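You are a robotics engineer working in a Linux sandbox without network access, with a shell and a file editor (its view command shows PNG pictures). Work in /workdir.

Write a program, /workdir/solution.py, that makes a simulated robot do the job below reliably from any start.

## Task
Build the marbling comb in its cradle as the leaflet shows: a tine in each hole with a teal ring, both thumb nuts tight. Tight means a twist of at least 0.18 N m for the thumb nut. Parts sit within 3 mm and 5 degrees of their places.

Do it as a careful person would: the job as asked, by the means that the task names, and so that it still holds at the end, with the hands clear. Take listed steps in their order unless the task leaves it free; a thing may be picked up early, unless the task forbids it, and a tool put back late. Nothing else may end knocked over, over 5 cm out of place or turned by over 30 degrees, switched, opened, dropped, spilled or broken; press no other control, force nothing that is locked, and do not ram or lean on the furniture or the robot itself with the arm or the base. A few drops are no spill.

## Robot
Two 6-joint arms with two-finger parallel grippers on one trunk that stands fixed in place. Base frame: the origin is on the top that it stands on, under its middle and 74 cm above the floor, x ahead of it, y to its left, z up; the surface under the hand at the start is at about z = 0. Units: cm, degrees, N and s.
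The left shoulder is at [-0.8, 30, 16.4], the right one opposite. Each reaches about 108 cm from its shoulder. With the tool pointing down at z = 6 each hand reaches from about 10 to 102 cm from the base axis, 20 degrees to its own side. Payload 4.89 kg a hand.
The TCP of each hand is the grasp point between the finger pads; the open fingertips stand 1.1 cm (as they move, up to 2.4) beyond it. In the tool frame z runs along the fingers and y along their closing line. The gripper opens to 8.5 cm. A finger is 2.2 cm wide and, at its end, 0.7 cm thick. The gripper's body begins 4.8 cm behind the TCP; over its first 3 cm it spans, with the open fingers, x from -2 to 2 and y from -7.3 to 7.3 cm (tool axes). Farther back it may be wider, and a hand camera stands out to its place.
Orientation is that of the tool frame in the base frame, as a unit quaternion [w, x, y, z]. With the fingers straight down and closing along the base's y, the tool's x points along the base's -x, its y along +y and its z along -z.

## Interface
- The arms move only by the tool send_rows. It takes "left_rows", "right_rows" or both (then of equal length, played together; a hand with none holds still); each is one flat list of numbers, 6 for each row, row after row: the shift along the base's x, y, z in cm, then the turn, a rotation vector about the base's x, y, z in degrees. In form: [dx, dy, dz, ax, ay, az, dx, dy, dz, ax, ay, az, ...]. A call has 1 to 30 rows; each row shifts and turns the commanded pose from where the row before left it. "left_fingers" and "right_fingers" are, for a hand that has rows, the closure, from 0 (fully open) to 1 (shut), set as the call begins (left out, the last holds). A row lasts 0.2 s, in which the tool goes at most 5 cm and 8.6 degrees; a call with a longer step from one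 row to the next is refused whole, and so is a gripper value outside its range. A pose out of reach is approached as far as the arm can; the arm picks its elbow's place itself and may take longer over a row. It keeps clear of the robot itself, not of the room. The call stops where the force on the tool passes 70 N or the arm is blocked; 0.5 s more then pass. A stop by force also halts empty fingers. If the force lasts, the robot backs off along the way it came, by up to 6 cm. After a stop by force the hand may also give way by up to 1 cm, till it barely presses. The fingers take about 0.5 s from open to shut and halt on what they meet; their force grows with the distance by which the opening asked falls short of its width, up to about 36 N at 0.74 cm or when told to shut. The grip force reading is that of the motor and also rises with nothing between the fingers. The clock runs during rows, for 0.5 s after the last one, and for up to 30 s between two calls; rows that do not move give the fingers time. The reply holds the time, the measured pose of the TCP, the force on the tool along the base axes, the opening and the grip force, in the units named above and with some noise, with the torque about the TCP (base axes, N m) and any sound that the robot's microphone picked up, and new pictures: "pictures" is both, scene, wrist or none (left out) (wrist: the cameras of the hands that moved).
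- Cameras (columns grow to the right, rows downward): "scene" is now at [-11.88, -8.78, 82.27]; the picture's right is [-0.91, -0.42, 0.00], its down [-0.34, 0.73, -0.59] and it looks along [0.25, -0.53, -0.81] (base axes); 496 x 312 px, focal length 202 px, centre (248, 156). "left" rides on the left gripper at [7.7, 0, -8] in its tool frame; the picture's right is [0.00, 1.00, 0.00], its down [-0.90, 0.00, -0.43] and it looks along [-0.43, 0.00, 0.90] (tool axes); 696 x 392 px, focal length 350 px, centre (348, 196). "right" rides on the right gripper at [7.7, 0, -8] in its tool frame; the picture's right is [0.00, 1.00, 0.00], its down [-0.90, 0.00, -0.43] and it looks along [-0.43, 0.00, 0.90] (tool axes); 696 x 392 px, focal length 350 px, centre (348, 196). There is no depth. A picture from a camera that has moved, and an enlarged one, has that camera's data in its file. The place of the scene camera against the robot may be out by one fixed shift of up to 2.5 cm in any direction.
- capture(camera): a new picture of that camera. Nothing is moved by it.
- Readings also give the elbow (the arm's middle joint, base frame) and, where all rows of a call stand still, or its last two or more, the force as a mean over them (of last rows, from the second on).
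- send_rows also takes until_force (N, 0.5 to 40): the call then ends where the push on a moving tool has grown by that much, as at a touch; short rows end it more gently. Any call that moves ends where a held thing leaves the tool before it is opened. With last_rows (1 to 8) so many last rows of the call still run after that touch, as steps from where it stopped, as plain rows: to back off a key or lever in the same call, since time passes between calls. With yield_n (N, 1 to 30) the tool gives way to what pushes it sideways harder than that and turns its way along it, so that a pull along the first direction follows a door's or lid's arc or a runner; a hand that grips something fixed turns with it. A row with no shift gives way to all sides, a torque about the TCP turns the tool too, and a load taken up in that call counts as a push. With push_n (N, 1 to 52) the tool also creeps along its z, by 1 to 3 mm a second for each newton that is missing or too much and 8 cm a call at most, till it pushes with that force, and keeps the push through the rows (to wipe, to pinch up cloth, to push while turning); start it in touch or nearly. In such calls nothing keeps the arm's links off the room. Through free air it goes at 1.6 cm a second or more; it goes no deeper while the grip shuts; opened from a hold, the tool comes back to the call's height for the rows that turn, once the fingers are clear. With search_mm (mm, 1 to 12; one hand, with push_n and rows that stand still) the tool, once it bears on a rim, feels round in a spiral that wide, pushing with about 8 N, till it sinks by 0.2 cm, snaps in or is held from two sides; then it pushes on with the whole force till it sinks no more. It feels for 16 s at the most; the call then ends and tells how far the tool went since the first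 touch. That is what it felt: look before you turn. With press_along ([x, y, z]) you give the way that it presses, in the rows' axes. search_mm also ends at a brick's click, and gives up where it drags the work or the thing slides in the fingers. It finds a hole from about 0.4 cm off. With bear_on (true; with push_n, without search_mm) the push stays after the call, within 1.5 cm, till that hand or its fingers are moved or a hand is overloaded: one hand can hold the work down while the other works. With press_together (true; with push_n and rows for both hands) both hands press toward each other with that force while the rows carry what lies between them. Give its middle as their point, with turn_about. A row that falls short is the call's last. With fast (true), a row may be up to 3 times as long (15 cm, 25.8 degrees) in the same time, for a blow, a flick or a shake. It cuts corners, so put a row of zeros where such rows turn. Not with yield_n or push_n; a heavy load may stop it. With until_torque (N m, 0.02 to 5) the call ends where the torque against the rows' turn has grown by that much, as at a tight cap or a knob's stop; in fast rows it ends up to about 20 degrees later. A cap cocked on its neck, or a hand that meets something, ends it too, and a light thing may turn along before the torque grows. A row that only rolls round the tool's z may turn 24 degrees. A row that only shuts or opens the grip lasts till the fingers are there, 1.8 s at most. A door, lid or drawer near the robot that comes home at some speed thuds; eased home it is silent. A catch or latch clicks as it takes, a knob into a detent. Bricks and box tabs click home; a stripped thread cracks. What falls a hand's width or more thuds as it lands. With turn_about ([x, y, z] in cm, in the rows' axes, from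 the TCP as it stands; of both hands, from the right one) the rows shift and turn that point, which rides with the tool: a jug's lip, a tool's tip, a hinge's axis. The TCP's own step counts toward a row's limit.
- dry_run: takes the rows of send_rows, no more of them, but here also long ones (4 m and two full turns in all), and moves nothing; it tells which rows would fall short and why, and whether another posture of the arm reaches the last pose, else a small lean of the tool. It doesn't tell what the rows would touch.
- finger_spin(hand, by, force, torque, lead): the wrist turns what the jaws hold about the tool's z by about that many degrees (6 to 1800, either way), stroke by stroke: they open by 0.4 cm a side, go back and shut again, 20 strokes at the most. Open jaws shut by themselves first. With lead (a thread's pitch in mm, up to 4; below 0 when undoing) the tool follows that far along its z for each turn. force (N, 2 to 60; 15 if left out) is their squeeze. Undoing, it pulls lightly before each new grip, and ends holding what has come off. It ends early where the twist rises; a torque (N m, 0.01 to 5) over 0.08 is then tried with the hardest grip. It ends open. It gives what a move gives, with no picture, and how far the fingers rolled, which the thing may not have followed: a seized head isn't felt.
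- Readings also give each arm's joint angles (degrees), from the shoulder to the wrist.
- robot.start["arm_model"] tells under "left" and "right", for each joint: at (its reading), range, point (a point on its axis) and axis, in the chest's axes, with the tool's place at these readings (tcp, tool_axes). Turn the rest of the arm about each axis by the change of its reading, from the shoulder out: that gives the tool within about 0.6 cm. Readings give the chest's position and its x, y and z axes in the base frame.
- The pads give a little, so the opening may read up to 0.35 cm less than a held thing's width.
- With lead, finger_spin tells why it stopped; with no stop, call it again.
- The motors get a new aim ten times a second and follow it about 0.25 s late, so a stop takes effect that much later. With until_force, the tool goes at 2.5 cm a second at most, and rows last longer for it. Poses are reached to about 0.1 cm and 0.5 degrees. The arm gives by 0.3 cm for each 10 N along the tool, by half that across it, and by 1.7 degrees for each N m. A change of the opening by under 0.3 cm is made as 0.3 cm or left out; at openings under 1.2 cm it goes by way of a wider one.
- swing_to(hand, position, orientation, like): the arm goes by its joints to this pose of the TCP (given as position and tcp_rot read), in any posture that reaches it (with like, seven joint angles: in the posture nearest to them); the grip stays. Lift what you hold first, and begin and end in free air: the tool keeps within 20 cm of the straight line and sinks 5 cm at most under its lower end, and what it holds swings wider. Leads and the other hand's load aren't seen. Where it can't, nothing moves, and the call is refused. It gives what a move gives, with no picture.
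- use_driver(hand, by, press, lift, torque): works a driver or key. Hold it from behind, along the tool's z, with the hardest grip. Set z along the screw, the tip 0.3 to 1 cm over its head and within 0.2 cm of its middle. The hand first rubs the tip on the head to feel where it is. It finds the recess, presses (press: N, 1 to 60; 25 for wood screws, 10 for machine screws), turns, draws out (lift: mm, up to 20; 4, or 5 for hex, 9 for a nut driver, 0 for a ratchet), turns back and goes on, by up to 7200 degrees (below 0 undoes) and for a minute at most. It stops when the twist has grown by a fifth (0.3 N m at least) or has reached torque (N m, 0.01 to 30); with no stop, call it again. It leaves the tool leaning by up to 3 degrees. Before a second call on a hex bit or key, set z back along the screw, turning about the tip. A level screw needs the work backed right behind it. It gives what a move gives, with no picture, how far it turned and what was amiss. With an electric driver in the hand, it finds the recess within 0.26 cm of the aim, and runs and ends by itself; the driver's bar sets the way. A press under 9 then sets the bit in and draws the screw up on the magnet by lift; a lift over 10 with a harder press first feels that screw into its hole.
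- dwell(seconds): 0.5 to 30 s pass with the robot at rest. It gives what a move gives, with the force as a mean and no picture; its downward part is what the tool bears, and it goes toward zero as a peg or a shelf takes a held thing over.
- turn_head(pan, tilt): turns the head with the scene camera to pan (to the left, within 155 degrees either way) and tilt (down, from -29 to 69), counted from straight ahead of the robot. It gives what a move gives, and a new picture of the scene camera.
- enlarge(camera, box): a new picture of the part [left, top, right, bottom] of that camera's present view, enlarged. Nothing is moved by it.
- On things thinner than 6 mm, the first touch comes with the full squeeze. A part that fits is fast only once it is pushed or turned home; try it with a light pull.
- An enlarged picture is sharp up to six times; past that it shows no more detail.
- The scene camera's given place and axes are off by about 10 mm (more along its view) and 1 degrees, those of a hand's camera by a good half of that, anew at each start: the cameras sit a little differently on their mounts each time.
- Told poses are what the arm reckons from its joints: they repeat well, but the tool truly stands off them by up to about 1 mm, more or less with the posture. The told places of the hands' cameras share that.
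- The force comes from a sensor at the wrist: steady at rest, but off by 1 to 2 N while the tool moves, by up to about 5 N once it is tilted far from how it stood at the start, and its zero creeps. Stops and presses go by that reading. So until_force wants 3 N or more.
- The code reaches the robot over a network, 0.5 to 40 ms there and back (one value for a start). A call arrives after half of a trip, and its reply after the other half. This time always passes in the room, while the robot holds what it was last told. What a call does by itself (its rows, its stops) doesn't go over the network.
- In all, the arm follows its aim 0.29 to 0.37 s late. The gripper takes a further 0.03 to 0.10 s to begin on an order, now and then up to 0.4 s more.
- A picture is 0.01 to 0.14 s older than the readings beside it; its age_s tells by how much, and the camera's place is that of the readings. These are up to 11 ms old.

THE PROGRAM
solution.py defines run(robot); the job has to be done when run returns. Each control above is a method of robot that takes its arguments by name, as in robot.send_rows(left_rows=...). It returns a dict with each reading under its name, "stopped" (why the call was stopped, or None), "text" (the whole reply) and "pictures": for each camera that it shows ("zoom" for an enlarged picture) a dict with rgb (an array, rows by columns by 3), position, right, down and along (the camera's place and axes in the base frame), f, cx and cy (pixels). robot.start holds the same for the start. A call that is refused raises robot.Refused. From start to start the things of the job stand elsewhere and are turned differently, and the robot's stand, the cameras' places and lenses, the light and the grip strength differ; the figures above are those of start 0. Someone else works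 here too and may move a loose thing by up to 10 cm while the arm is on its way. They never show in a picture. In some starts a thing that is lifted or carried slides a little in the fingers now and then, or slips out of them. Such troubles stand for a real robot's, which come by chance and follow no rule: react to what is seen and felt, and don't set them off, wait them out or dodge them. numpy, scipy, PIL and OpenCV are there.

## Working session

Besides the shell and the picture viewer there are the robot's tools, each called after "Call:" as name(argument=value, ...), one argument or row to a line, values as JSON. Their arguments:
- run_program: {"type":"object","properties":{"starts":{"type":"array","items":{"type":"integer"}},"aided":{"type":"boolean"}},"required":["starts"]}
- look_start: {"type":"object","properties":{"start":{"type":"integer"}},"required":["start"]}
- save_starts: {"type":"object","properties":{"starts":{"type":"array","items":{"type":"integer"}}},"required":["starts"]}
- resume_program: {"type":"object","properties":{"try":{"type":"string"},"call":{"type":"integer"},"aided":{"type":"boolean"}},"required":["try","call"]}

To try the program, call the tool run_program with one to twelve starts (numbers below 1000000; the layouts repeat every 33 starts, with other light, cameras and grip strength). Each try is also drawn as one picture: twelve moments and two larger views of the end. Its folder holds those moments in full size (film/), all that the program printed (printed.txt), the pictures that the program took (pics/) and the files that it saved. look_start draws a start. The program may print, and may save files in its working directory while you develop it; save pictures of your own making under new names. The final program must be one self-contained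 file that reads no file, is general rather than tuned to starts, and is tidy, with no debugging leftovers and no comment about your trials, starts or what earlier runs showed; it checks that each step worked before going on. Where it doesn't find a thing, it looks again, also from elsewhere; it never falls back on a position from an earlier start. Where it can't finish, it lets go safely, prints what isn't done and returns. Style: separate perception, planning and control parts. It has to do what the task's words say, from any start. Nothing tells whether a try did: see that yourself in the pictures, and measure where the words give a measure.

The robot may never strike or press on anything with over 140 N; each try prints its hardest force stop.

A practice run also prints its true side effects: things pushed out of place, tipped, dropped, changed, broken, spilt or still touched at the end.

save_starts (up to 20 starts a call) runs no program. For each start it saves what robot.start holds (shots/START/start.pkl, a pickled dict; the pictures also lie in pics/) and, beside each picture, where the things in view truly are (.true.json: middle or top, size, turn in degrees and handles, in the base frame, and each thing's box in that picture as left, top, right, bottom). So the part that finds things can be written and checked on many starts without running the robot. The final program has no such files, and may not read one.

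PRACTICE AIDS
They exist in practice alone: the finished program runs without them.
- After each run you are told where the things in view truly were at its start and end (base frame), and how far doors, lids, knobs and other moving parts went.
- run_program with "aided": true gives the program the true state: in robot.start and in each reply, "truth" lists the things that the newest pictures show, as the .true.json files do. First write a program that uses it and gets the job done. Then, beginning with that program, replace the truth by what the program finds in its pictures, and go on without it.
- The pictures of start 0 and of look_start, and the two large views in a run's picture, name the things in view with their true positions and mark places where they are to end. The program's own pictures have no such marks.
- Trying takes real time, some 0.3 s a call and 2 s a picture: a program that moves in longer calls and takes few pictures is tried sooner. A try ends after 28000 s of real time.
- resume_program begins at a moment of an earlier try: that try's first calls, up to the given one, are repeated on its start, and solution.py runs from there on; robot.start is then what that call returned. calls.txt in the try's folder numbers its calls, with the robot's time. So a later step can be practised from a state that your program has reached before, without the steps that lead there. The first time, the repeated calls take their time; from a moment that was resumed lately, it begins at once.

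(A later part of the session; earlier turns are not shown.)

```bash
cd /workdir/dev; wc -l parts/*; cat parts/10_geometry* parts/20_robot* parts/30_parts*
```

```text
   203 parts/10_geometry.py
   139 parts/20_robot.py
   268 parts/30_parts.py
   274 parts/40_perception.py
    94 parts/45_stock.py
    42 parts/46_checks.py
   382 parts/50_planning.py
   212 parts/60_control.py
   555 parts/70_job.py
  2169 total
"""Builds the marbling comb in its cradle: spine, tines, handle bar, thumb nuts.

Sections: geometry, robot model, parts, perception, planning, control, job.
Units are cm, degrees, N and N m.  A pose is a 4 x 4 matrix in the base frame;
most functions also take whole arrays of poses.
"""

from contextlib import contextmanager
from dataclasses import dataclass, field
from functools import cache

import cv2
import numpy as np
from scipy.ndimage import gaussian_filter1d, map_coordinates
from scipy.optimize import linear_sum_assignment
from scipy.sparse.csgraph import dijkstra
from scipy.spatial import ConvexHull
from scipy.spatial.transform import Rotation


class Failure(Exception):
    """A step did not work out."""


class Moved(Failure):
    """A thing is no longer where it was seen."""


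class Dropped(Failure):
    """The held part has left the fingers."""


# =============================================================================
# Geometry
# =============================================================================

UP = np.array([0.0, 0.0, 1.0])


def vec(x, y, z):
    return np.stack(np.broadcast_arrays(x, y, z), -1).astype(float)


def dot(a, b):
    return np.einsum("...i,...i->...", a, b)


def norm(a):
    return np.sqrt(dot(a, a))


def unit(a):
    return a / (norm(a)[..., None] + 1e-12)


def frame(axes, origin):
    shape = np.broadcast_shapes(np.shape(axes)[:-2], np.shape(origin)[:-1])
    pose = np.zeros(shape + (4, 4))
    pose[..., :3, :3], pose[..., :3, 3], pose[..., 3, 3] = axes, origin, 1.0
    return pose


def shift(x=0.0, y=0.0, z=0.0):
    return frame(np.eye(3), vec(x, y, z))


def twist(step):
    """The pose for a shift and a rotation vector, six numbers in all."""
    step = np.asarray(step, float)
    turns = Rotation.from_rotvec(step[..., 3:].reshape(-1, 3), degrees=True)
    return frame(turns.as_matrix().reshape(step.shape[:-1] + (3, 3)), step[..., :3])


def turn(x=0.0, y=0.0, z=0.0):
    rotation = vec(x, y, z)
    return twist(np.concatenate([0 * rotation, rotation], -1))


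def flat(x, y, yaw=0.0, z=0.0):
    """An upright pose."""
    return shift(x, y, z) @ turn(z=yaw)


def inverse(pose):
    return np.linalg.inv(pose)


def origin(pose):
    return pose[..., :3, 3]


def yaw_of(pose):
    return np.degrees(np.arctan2(pose[..., 1, 0], pose[..., 0, 0]))


def tilt_of(pose):
    return np.degrees(np.arccos(np.clip(pose[..., 2, 2], -1, 1)))


def carry(pose, points):
    """Points (n x 3) given in a frame, as seen from outside it."""
    return np.asarray(points, float) @ np.swapaxes(pose[..., :3, :3], -1, -2) + pose[..., None, :3, 3]


def step_between(start, end):
    """Shift and rotation vector, in base axes, that lead from one pose to another."""
    axes = end[..., :3, :3] @ np.swapaxes(start[..., :3, :3], -1, -2)
    rotation = Rotation.from_matrix(axes.reshape(-1, 3, 3)).as_rotvec(degrees=True)
    return np.concatenate([origin(end) - origin(start), rotation.reshape(axes.shape[:-1])], -1)


def between(start, end, fractions):
    """Poses on the straight way from start to end."""
    steps = np.asarray(fractions)[:, None] * step_between(start, end)
    return frame(twist(steps)[:, :3, :3] @ start[:3, :3], origin(start) + steps[:, :3])


def grid(*axes):
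    """Every combination of the given values, one flat array for each axis."""
    return [a.ravel() for a in np.meshgrid(*axes, indexing="ij")]


def segment_distance(a, b, c, d):
    """Distance between the segments a-b and c-d."""
    u, v, w = b - a, d - c, a - c
    uu, uv, vv, uw, vw = dot(u, u) + 1e-9, dot(u, v), dot(v, v) + 1e-9, dot(u, w), dot(v, w)
    s = np.clip((uv * vw - vv * uw) / (uu * vv - uv * uv + 1e-9), 0, 1)
    t = np.clip((uv * s + vw) / vv, 0, 1)
    s = np.clip((uv * t - uw) / uu, 0, 1)
    return norm(w + s[..., None] * u - t[..., None] * v)


@dataclass
class Capsules:
    """Rounded rods from a to b (... x k x 3) with k radii."""

    a: np.ndarray
    b: np.ndarray
    radius: np.ndarray

    @classmethod
    def of(cls, rods):
        ends = np.broadcast_arrays(*[np.asarray(end, float) for rod in rods for end in rod[:2]])
        return cls(np.stack(ends[0::2], -2), np.stack(ends[1::2], -2), np.array([rod[2] for rod in rods], float))

    def rods(self):
        return [(self.a[..., k, :], self.b[..., k, :], r) for k, r in enumerate(self.radius)]

    def __add__(self, other):
        return Capsules.of(self.rods() + other.rods())

    def __getitem__(self, index):
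        return Capsules(self.a[..., index, :], self.b[..., index, :], self.radius[index])

    def moved(self, pose):
        return Capsules(carry(pose, self.a), carry(pose, self.b), self.radius)

    def gaps(self, other):
        """For each of these rods, the gap to the nearest of the other ones."""
        distance = segment_distance(self.a[..., :, None, :], self.b[..., :, None, :],
                                    other.a[..., None, :, :], other.b[..., None, :, :])
        return (distance - other.radius).min(-1) - self.radius

    def spheres(self):
        """Centres and radii of balls strung closely along the rods."""
        centres, radii = [], []
        for a, b, radius in self.rods():
            count = int(np.ceil(np.nanmax(norm(b - a), initial=0.0) / max(radius, 0.6))) + 1
            centres.append(a[..., None, :] + np.linspace(0, 1, count)[:, None] * (b - a)[..., None, :])
            radii += [radius] * count
        return np.concatenate(centres, -2), np.array(radii)


@dataclass
class Box:
    """A block with its middle at pose and the given half sizes."""

    pose: np.ndarray
    half: np.ndarray

    @classmethod
    def standing(cls, length, width, bottom, top, x=0.0, y=0.0):
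        return cls(shift(x, y, (bottom + top) / 2), np.array([length, width, top - bottom]) / 2)

    def moved(self, pose):
        return Box(pose @ self.pose, self.half)

    def local(self, points):
        return (points - origin(self.pose)) @ self.pose[:3, :3]

    def distance(self, points):
        over = np.abs(self.local(points)) - self.half
        return norm(np.maximum(over, 0)) + np.minimum(over.max(-1), 0)

    def blocks(self, eye, points):
        """Whether the block lies between the eye and each point."""
        start = self.local(eye)
        way = self.local(points) - start + 1e-9
        near, far = (-self.half - start) / way, (self.half - start) / way
        enter, leave = np.minimum(near, far).max(-1), np.maximum(near, far).min(-1)
        return (enter < leave) & (leave > 0) & (enter < 1)


# =============================================================================
# Robot model
# =============================================================================

SIDES = ("left", "right")
OTHER = {"left": "right", "right": "left"}
FULL_OPENING = 8.5
CAMERA = frame(np.array([[0, -0.902, -0.431], [1, 0, 0], [0, -0.431, 0.902]]), [7.7, 0, -8])
HEAD_COLUMN = Capsules.of([((0, 0, 0), (0, 0, 4.7), 4.5), ((-7, 0, 9), (4, 0, 9), 1.5),
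                           ((0, 0, 10), (-14, 0, 70), 1.0), ((-4, 0, 10), (-14.5, 0, 70), 1.5),
                           ((-13, 0, 76), (-13, 0, 84), 10.0)])
KEEP_OUT = 1.0  # the robot's own control holds its links this far apart, or up to 1.2 more


def finger_reach(opening):
    """How far the fingertips stand beyond the TCP."""
    return float(np.interp(opening, [0, 1.3, 2.5, 4.25, 6.5, 8.5], [2.42, 2.45, 2.39, 2.24, 1.8, 1.12]))


def finger_boxes(opening):
    """The fingers and the links behind them, in the tool frame."""
    tip, side = finger_reach(opening), opening / 2
    return [box for s in (-1, 1) for box in (
        Box.standing(2.2, 0.75, tip - 4.0, tip, y=s * (side + 0.375)),
        Box.standing(2.2, 1.6, tip - 6.0, tip - 1.8, y=s * (side + 0.8)),
        Box.standing(3.9, 5.6, -9.0, tip - 5.0, y=s * (side / 2 + 3.2)))]


def hand_shape(opening):
    """The hand at its true size, in the tool frame: the four fingertip rods first."""
    tip, side = finger_reach(opening), opening / 2
    span = 4.6 + 0.12 * opening
    rods = [((x, s * (side + 0.37), tip - 0.37), (x, s * (side + 0.37), tip - 2.4), 0.42)
            for s in (-1, 1) for x in (-0.73, 0.73)]
    for s in (-1, 1):
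        rods += [((0, s * (side + 0.7), tip - 2.8), (0, s * (side + 1.4), tip - 5.2), 1.2),
                 ((0, s * (side + 1.4), tip - 5.8), (0, s * span, -6.5), 1.9)]
    rods += [((0, -span, -7.5), (0, span, -7.5), 2.0), ((0, 0, -9.5), (0, 0, -14), 4.3),
             ((7.9, -1, -10), (7.9, 1, -10), 2.6)]
    return Capsules.of(rods)


def hand_keep_out(opening):
    """The hand as the robot's own control keeps it clear of the robot."""
    span, side, tip = 4.1 + 0.24 * opening, opening / 2, finger_reach(opening) - 1.6
    return Capsules.of([((0, 0, -14), (0, 0, -9.9), 4.3), ((0, -span, -6.2), (0, span, -6.2), 1.2),
                        ((0, side + 1, -4), (0, side, tip), 0.7), ((0, -side - 1, -4), (0, -side, tip), 0.7),
                        ((7.9, 0, -10.5), (7.9, 0, -10.5), 1.2)])


class Arm:
    """Kinematics and shape of one arm, elbow up and wrist over the hand.

    The left arm mirrors the right one, so both are reckoned as a right arm.
    """

    SHOULDER = np.array([6.0, -42.0, 16.4])
    UPPER, FORE, OFFSET, LINK, HAND = 42.5, 39.2, 13.4, 10.0, 24.2
    LOWEST = np.array([-170.0, -95, 2, -66, -170, -175])
    HIGHEST = np.array([170.0, 112, 164, 273, 170, 175])
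    # Links: foot, column, shoulder, its bulge, upper arm, elbow, forearm and three at the wrist.
    SOLID = np.array([9.5, 6.3, 7.3, 7.8, 5.0, 6.9, 3.8, 5.4, 3.9, 4.3])  # radii at which they bump into things
    VISIBLE = np.array([7.6, 6.0, 6.0, 5.0, 5.0, 6.0, 4.0, 4.2, 4.2, 4.2])
    ROOT, MOVING, WRIST, SHOULDERS, OUTER = slice(0, 5), slice(2, None), slice(7, None), slice(2, 4), slice(4, None)

    def __init__(self, side):
        self.mirror = np.array([1.0, 1.0 if side == "right" else -1.0, 1.0])
        self.foot = self.SHOULDER * self.mirror * [1, 1, 0]

    @staticmethod
    def _axes(heading, pitch):
        """Directions aside from the arm's plane, and forward and down in it."""
        ahead, aside = vec(np.cos(heading), np.sin(heading), 0), vec(-np.sin(heading), np.cos(heading), 0)
        cos, sin = np.cos(pitch)[..., None], np.sin(pitch)[..., None]
        return aside, cos * ahead - sin * UP, -sin * ahead - cos * UP

    def _chain(self, joints):
        q = np.radians(np.moveaxis(np.asarray(joints, float), -1, 0))
        elbow = self.SHOULDER - self.UPPER * self._axes(q[0], q[1])[2]
        wrist = elbow - self.FORE * self._axes(q[0], q[1] + q[2])[2]
        aside, forward, down = self._axes(q[0], q[1] + q[2] - q[3])
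        cos5, sin5, cos6, sin6 = (f(a)[..., None] for a in q[4:] for f in (np.cos, np.sin))
        z = sin5 * down + cos5 * aside
        x = sin6 * (sin5 * aside - cos5 * down) - cos6 * forward
        return elbow, wrist, aside, forward, x, z

    def pose(self, joints):
        _, wrist, aside, forward, x, z = self._chain(joints)
        place = wrist + self.OFFSET * aside + self.LINK * forward + self.HAND * z
        x, z = x * self.mirror, z * self.mirror
        return frame(np.stack([x, np.cross(z, x), z], -1), place * self.mirror)

    def joints(self, pose):
        """The joint angles for a pose of the TCP; not-a-number where it is out of reach."""
        x, z = pose[..., :3, 0] * self.mirror, pose[..., :3, 2] * self.mirror
        reach = origin(pose) * self.mirror - self.HAND * z - self.SHOULDER
        with np.errstate(invalid="ignore", divide="ignore"):
            heading = np.arctan2(reach[..., 1], reach[..., 0]) - np.arcsin(self.OFFSET / norm(reach[..., :2]))
            heading = (heading + np.pi) % (2 * np.pi) - np.pi
            aside, ahead, _ = self._axes(heading, np.zeros_like(heading))
            pitch = np.arctan2(-dot(z, ahead), -z[..., 2])
            _, forward, down = self._axes(heading, pitch)
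            q5 = np.arccos(np.clip(dot(z, aside), -1, 1))
            q6 = np.arctan2(dot(x, aside) * np.sin(q5) - dot(x, down) * np.cos(q5), -dot(x, forward))
            wrist = reach - self.LINK * forward
            out, up = dot(wrist, ahead), wrist[..., 2]
            q3 = np.arccos((out ** 2 + up ** 2 - self.UPPER ** 2 - self.FORE ** 2) / (2 * self.UPPER * self.FORE))
            q2 = np.arctan2(out, up) - np.arctan2(self.FORE * np.sin(q3), self.UPPER + self.FORE * np.cos(q3))
        return np.degrees(np.stack([heading, q2, q3, q2 + q3 - pitch, q5, q6], -1))

    def links(self, joints, radii=SOLID):
        elbow, wrist, aside, forward, _, z = self._chain(joints)
        shoulder, turning = self.SHOULDER, wrist + self.OFFSET * aside
        hand, root, along = turning + self.LINK * forward, shoulder + 13.8 * aside, unit(elbow - shoulder)
        ends = [(shoulder - 16.4 * UP, shoulder - 12.6 * UP), (shoulder - 16 * UP, shoulder + 1.5 * UP),
                (shoulder + 3.8 * aside, shoulder + 15.8 * aside), (root - along, root + 3 * along),
                (root, elbow + 13.8 * aside),
                (elbow + 2.7 * aside, elbow + 16 * aside), (elbow + 0.7 * aside, wrist + 0.7 * aside),
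                (wrist - 1.3 * aside, wrist + 12.7 * aside), (turning - forward, hand + forward),
                (hand - 1.8 * z, hand + 8.2 * z)]
        return Capsules.of([(a * self.mirror, b * self.mirror, r) for (a, b), r in zip(ends, radii)])

    def slack(self, joints):
        """About how many cm the arm stands from its joint stops and singular postures."""
        _, wrist, _, forward, _, _ = self._chain(joints)
        out = dot(wrist + self.LINK * forward - self.SHOULDER, self._axes(np.radians(joints[..., 0]), np.zeros(()))[1])
        stops = np.minimum(joints - self.LOWEST, self.HIGHEST - joints).min(-1)
        return np.min([(stops - 1.5) / 1.5, (joints[..., 2] - 14) / 5, (60 - np.abs(joints[..., 4] - 90)) / 4,
                       (out - 7) / 2], 0)


ARMS = {side: Arm(side) for side in SIDES}


def tool_axes(yaw, lean):
    """Fingers down, the camera facing along yaw; then leant so that the fingers point that way."""
    return turn(z=yaw) @ turn(y=180 - np.asarray(lean, float))


# =============================================================================
# Parts
# =============================================================================

SEAT_HEIGHT, GUIDE_HEIGHT = 4.8, 1.0  # the cradle bears the spine at this height, between guides
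SPINE_TOP, BAR_TOP = 1.4, 1.2
STUD_X, STUD_TOP = 10.4, 4.8
SHANK, HEAD, TINE_TOP = 4.8, 5.3, 5.8
LYING_TILT = 6.5  # of a tine that lies on its tip and its head
HOLDER_FLOOR, HOLDER_TOP = 0.4, 2.8
NUT_TOP = 1.4
NUT_CATCH = 0.6  # how far a nut slips over its stud before the thread begins
BAR_SEAT = SPINE_TOP + TINE_TOP - SHANK  # the bar lies on the tines' heads
NUT_DOWN = BAR_SEAT + BAR_TOP
PITCH, FACE = 0.1, 45.0  # of the thread; from one face of the nut to the next
HOLES = [(x, y) for x in np.arange(-7.5, 8, 3) for y in (-0.9, 0.9)]
HOLDER_HOLES = [(x, 0.0) for x in (-4.0, 0.0, 4.0)]
STUDS = (-STUD_X, STUD_X)


def oblong(length, width, z, x=0.0, y=0.0):
    return vec(x + length / 2 * np.array([1, 1, -1, -1]), y + width / 2 * np.array([1, -1, -1, 1]), z)


def circle(radius, z, x=0.0, y=0.0, count=24):
    angles = np.arange(count) * 2 * np.pi / count
    return vec(x + radius * np.cos(angles), y + radius * np.sin(angles), z)


def dots(xs, ys, z):
    return vec(*grid(xs, ys), z)


def rim(length, width, z, spacing):
    """Points round an oblong."""
    xs, ys = (np.linspace(-size / 2, size / 2, int(size / spacing) + 2) for size in (length, width))
    return np.concatenate([dots(xs[1:-1], ys[[0, -1]], z), dots(xs[[0, -1]], ys, z)])


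class Solid:
    """A convex piece or a flat mark whose outline is looked for in pictures.

    The cue names what sets it off from what lies around it; a telling outline has to show.
    """

    def __init__(self, cue, *layers, telling=True):
        self.cue, self.corners, self.telling = cue, np.concatenate(layers), telling


@dataclass
class Marks:
    """Points of a thing at rest that have a paint (weight over 0), or beside it that have not (below 0)."""

    paint: str
    points: np.ndarray
    weight: float


@dataclass
class Hold:
    """How a part is handled."""

    width: float  # between the pads
    opening: float
    lowest: float  # height of the fingertips on the part
    offsets: tuple  # from its middle, along it
    touch: float  # a push that tells that it has met something
    rods: Capsules  # its shape while carried


@dataclass(eq=False)
class Kind:
    name: str
    size: float  # half its length
    period: float  # it looks the same after a turn by this much; 0 if it is round
    solids: list
    boxes: list
    marks: list = field(default_factory=list)
    hold: Hold = None
    rest: np.ndarray = field(default_factory=shift)  # its pose as it lies on the table
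    chance: float = 0.72  # a picture may bear out so much of its outlines by chance

    def headings(self, step):
        """The ways that it can be turned as it lies on the table."""
        return np.arange(0, 360 if tilt_of(self.rest) > 1 else self.period or step, step)


def plank_rods(z):
    return [((-11.4, y, z), (11.4, y, z), z + 0.1) for y in (-1.35, 0, 1.35)]


PLANK_DOTS = [0, -3, 3, -6, 6, -9, 9, -11.3, 11.3], [0, -1.2, 1.2]

SPINE = Kind(
    "spine", 12.0, 180,
    solids=[Solid("warm", oblong(24, 4, 0), oblong(24, 4, SPINE_TOP))]
    + [Solid("dark", circle(0.22, SPINE_TOP, x, y), telling=False) for x, y in HOLES]
    + [Solid("cool", circle(0.74, SPINE_TOP, x, y), telling=False) for x, y in HOLES]
    + [Solid("cool", circle(0.3, SPINE_TOP, x), circle(0.3, STUD_TOP - 0.15, x), circle(0.18, STUD_TOP, x),
             telling=False) for x in STUDS],
    boxes=[Box.standing(24, 4, 0, SPINE_TOP)] + [Box.standing(0.6, 0.6, SPINE_TOP, STUD_TOP, x) for x in STUDS],
    marks=[Marks("wood", dots(*PLANK_DOTS, SPINE_TOP), 1.0), Marks("wood", rim(26.4, 6.4, 0.7, 3), -1.0),
           Marks("teal", vec(*np.transpose(HOLES), SPINE_TOP), 1.0)],
    hold=Hold(4.0, 5.6, 0.25, (0, -2.5, 2.5), 12.0, Capsules.of(
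        plank_rods(SPINE_TOP / 2) + [((x, 0, SPINE_TOP), (x, 0, STUD_TOP - 0.3), 0.4) for x in STUDS])))

BAR = Kind(
    "handle bar", 12.0, 180,
    solids=[Solid("warm", oblong(24, 4, 0), oblong(24, 4, BAR_TOP)),
            Solid("any", oblong(10.8, 2.2, BAR_TOP), oblong(10.8, 2.2, 3.3), oblong(10.2, 1.6, 3.6), telling=False)]
    + [Solid("dark", circle(0.36, BAR_TOP, x), telling=False) for x in STUDS],
    boxes=[Box.standing(24, 4, 0, BAR_TOP), Box.standing(10.8, 2.2, BAR_TOP, 3.6)],
    marks=[Marks("walnut", dots(*PLANK_DOTS, BAR_TOP), 1.0), Marks("walnut", rim(26.4, 6.4, 0.6, 3), -1.0)],
    hold=Hold(2.2, 4.2, BAR_TOP + 0.4, (0, -2.0, 2.0), 8.0, Capsules.of(
        plank_rods(BAR_TOP / 2) + [((-4.4, 0, 2.5), (4.4, 0, 2.5), 1.2)])))

NUT = Kind(
    "thumb nut", 1.3, 0,
    solids=[Solid("warm", circle(1.21, 0.35), circle(1.3, 0.45), circle(1.3, NUT_TOP - 0.1), circle(1.21, NUT_TOP)),
            Solid("dark", circle(0.34, NUT_TOP))],
    boxes=[Box.standing(2.5, 2.5, 0, NUT_TOP)],
    marks=[Marks("brass", circle(0.8, 1.0, count=8), 1.0), Marks("brass", circle(2.4, 0.7, count=10), -1.0)],
    hold=Hold(2.6, 3.8, 0.25, (0,), 6.0, Capsules.of([((0, 0, 0.7), (0, 0, 0.7), 1.4)])))

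TINE = Kind(
    "tine", 2.9, 0,
    solids=[Solid("any", circle(0.6, SHANK), circle(0.6, TINE_TOP - 0.1), circle(0.5, TINE_TOP)),
            Solid("any", circle(0.08, 0), circle(0.2, 0.5), circle(0.2, SHANK)),
            Solid("any", circle(0.51, TINE_TOP), telling=False)],
    boxes=[Box.standing(1.15, 1.15, SHANK, TINE_TOP), Box.standing(0.4, 0.4, 0, SHANK)],
    marks=[Marks("metal", dots([-0.25, 0.25], [-0.3, 0.3], 1.0), 0.5), Marks("metal", dots(np.arange(1, 5, 0.5), [0], 0.4), 0.5),
           Marks("metal", dots([1.5, 2.5, 3.5, 4.5], [-0.9, 0.9], 0.3), -0.6),
           Marks("metal", np.concatenate([dots([-0.3, 0.3], [-1.3, 1.3], 0.6), dots([-1.3, 6.0], [0], 0.4)]), -0.4)],
    hold=Hold(1.2, 2.4, SHANK - 0.1, (0,), 4.0, Capsules.of([((0, 0, 0.3), (0, 0, HEAD), 0.4)])),
    rest=shift(z=0.655) @ turn(y=LYING_TILT - 90) @ turn(z=180) @ shift(z=-HEAD))

HOLDER = Kind(
    "tine holder", 5.8, 180,
    solids=[Solid("warm", oblong(11.6, 5.4, 0), oblong(11.6, 5.4, HOLDER_TOP))],
    boxes=[Box.standing(11.6, 5.4, 0, HOLDER_TOP)],
    marks=[Marks("wood", dots([-2, 2, -5, 5], [0, -1.9, 1.9], HOLDER_TOP), 1.0),
           Marks("wood", rim(14.6, 8.4, 1.4, 2.5), -1.0)])

GUIDES = [guide for s in (-1, 1) for guide in (
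    (0.8, 5.8, s * 12.45, 0), (2.8, 0.8, s * 10.6, -2.45), (2.8, 0.8, s * 10.6, 2.45))]
CRADLE = Kind(
    "cradle", 14.5, 180,
    solids=[Solid("dark", oblong(28.95, 8, 0), oblong(28.95, 8, 0.95))]
    + [Solid("cool", oblong(length, width, SEAT_HEIGHT, x, y), oblong(length, width, SEAT_HEIGHT + 0.55, x, y),
             oblong(length - 0.5, width - 0.5, SEAT_HEIGHT + GUIDE_HEIGHT, x, y)) for length, width, x, y in GUIDES]
    + [Solid("light", circle(0.36, 1.0, x, y), telling=False) for x in (-13.72, 13.72) for y in (-3, 3)],
    boxes=[Box.standing(29, 8, 0, 1.0)] + [Box.standing(3.6, 5.8, 1.0, SEAT_HEIGHT, x) for x in (-11.05, 11.05)]
    + [Box.standing(length, width, SEAT_HEIGHT, SEAT_HEIGHT + GUIDE_HEIGHT, x, y) for length, width, x, y in GUIDES],
    marks=[Marks("slate", dots([0, -4, 4, -8, 8, -13, 13], [0, -3, 3], 1.0), 1.0),
           Marks("slate", rim(32, 11, 0.4, 4), -1.0),
           Marks("blue", np.concatenate([dots([-12.45, 12.45], [-2, 0, 2], 5.4),
                                         dots([-11.2, -10, 10, 11.2], [-2.45, 2.45], 5.4)]), 1.0)])


def on_board(*points):
    """Points of the leaflet's page, from the middle of its foot."""
    return carry(BOARD, vec(*np.transpose(points), 0))


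BOARD = shift(y=-9.9) @ turn(x=60)
LEAFLET = Kind(
    "leaflet", 21.0, 360,
    solids=[Solid("paper", on_board((-21, 0.7), (21, 0.7), (21, 30.7), (-21, 30.7)), telling=False),
            Solid("dark", on_board((5.8, 5.1), (19.6, 5.1), (19.6, 8.9), (5.8, 8.9))),
            Solid("dark", on_board((-9.4, 7), (2.8, 4), (4.3, 6.3), (3, 8.9), (-0.1, 10.2), (-4.8, 11.1), (-8, 10.6))),
            Solid("dark", on_board((-19.6, 20.6), (-11.5, 18.7), (-10.6, 20.3), (-11.4, 21.4), (-19, 22.8)),
                  telling=False)],
    boxes=[Box.standing(42, 30.7, -4, 0, y=15.35).moved(BOARD), Box.standing(42, 10.6, 0, 15, y=4.4)],
    marks=[Marks("ink", on_board((10, 7), (15, 7), (6.8, 7), (18.6, 7), (12.5, 5.9), (12.5, 8.1), (-7.5, 7.4), (-4, 6.7),
                                 (1.5, 5.4), (-2.5, 9.5), (-18.3, 21.2), (-15, 20.4), (-12, 20)), 1.0),
           Marks("ink", on_board((8, 3), (13, 3), (18, 3), (8, 11), (13, 11), (18, 11), (-7, 4), (-2, 3), (2, 12),
                                 (-5, 13), (-11, 8), (-17, 17), (-12, 16.5), (-14, 24), (3, 16), (12, 16)), -1.0)],
    chance=0.6)


@dataclass(eq=False)
class Thing:
    """Something on the table; it moves along with the thing that it sits in."""

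    kind: Kind
    local: np.ndarray
    base: "Thing" = None

    @property
    def pose(self):
        return self.local if self.base is None else self.base.pose @ self.local

    def put(self, pose):
        self.local = pose if self.base is None else inverse(self.base.pose) @ pose

    def boxes(self):
        return [box.moved(self.pose) for box in self.kind.boxes]

    def middle(self):
        return origin(self.pose @ self.kind.boxes[0].pose)


@dataclass
class Seat:
    """A place for a part: in a base or, without one, on the table."""

    base: Thing
    local: np.ndarray
    depth: float = 0.0  # how far the part sinks into it
    falls: tuple = (0.0,)  # the last of that way, which it may go by itself where the fingers have no room

    @property
    def pose(self):
        return self.local if self.base is None else self.base.pose @ self.local


def holder_seats(holder):
    return [Seat(holder, shift(x, y, HOLDER_FLOOR), HOLDER_TOP - HOLDER_FLOOR, (0.15, 0.45))
            for x, y in HOLDER_HOLES]


def spine_seat(cradle):
    return Seat(cradle, shift(z=SEAT_HEIGHT), GUIDE_HEIGHT)


def tine_seats(spine, holes):
    return [Seat(spine, shift(x, y, SPINE_TOP - SHANK), SHANK, (0.45, 0.95, 1.35)) for x, y in holes]


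def bar_seat(spine):
    return Seat(spine, shift(z=BAR_SEAT), STUD_TOP - BAR_SEAT)


def nut_seats(spine):
    return [Seat(spine, shift(x, 0, STUD_TOP - NUT_CATCH), NUT_CATCH) for x in STUDS]


class World:
    """What is known to stand on the table."""

    def __init__(self):
        self.things = []
        self.bare = np.zeros((0, 3))  # points, 1 cm apart, at which nothing unknown stands

    def all(self, kind):
        return [thing for thing in self.things if thing.kind is kind]

    def boxes(self, but=()):
        return [box for thing in self.things if thing not in but for box in thing.boxes()]

    @contextmanager
    def supposing(self, without=(), added=()):
        things = self.things
        self.things = [thing for thing in things if thing not in without] + list(added)
        try:
            yield
        finally:
            self.things = things

    def supposing_built(self, parts):
        """The world with these parts in the place of those of their kinds."""
        return self.supposing([thing for part in parts for thing in self.all(part.kind)], parts)

    def occupant(self, seat):
        return next((thing for thing in self.things if thing.base is seat.base
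                     and norm(origin(thing.local) - origin(seat.local)) < 1.0), None)
```

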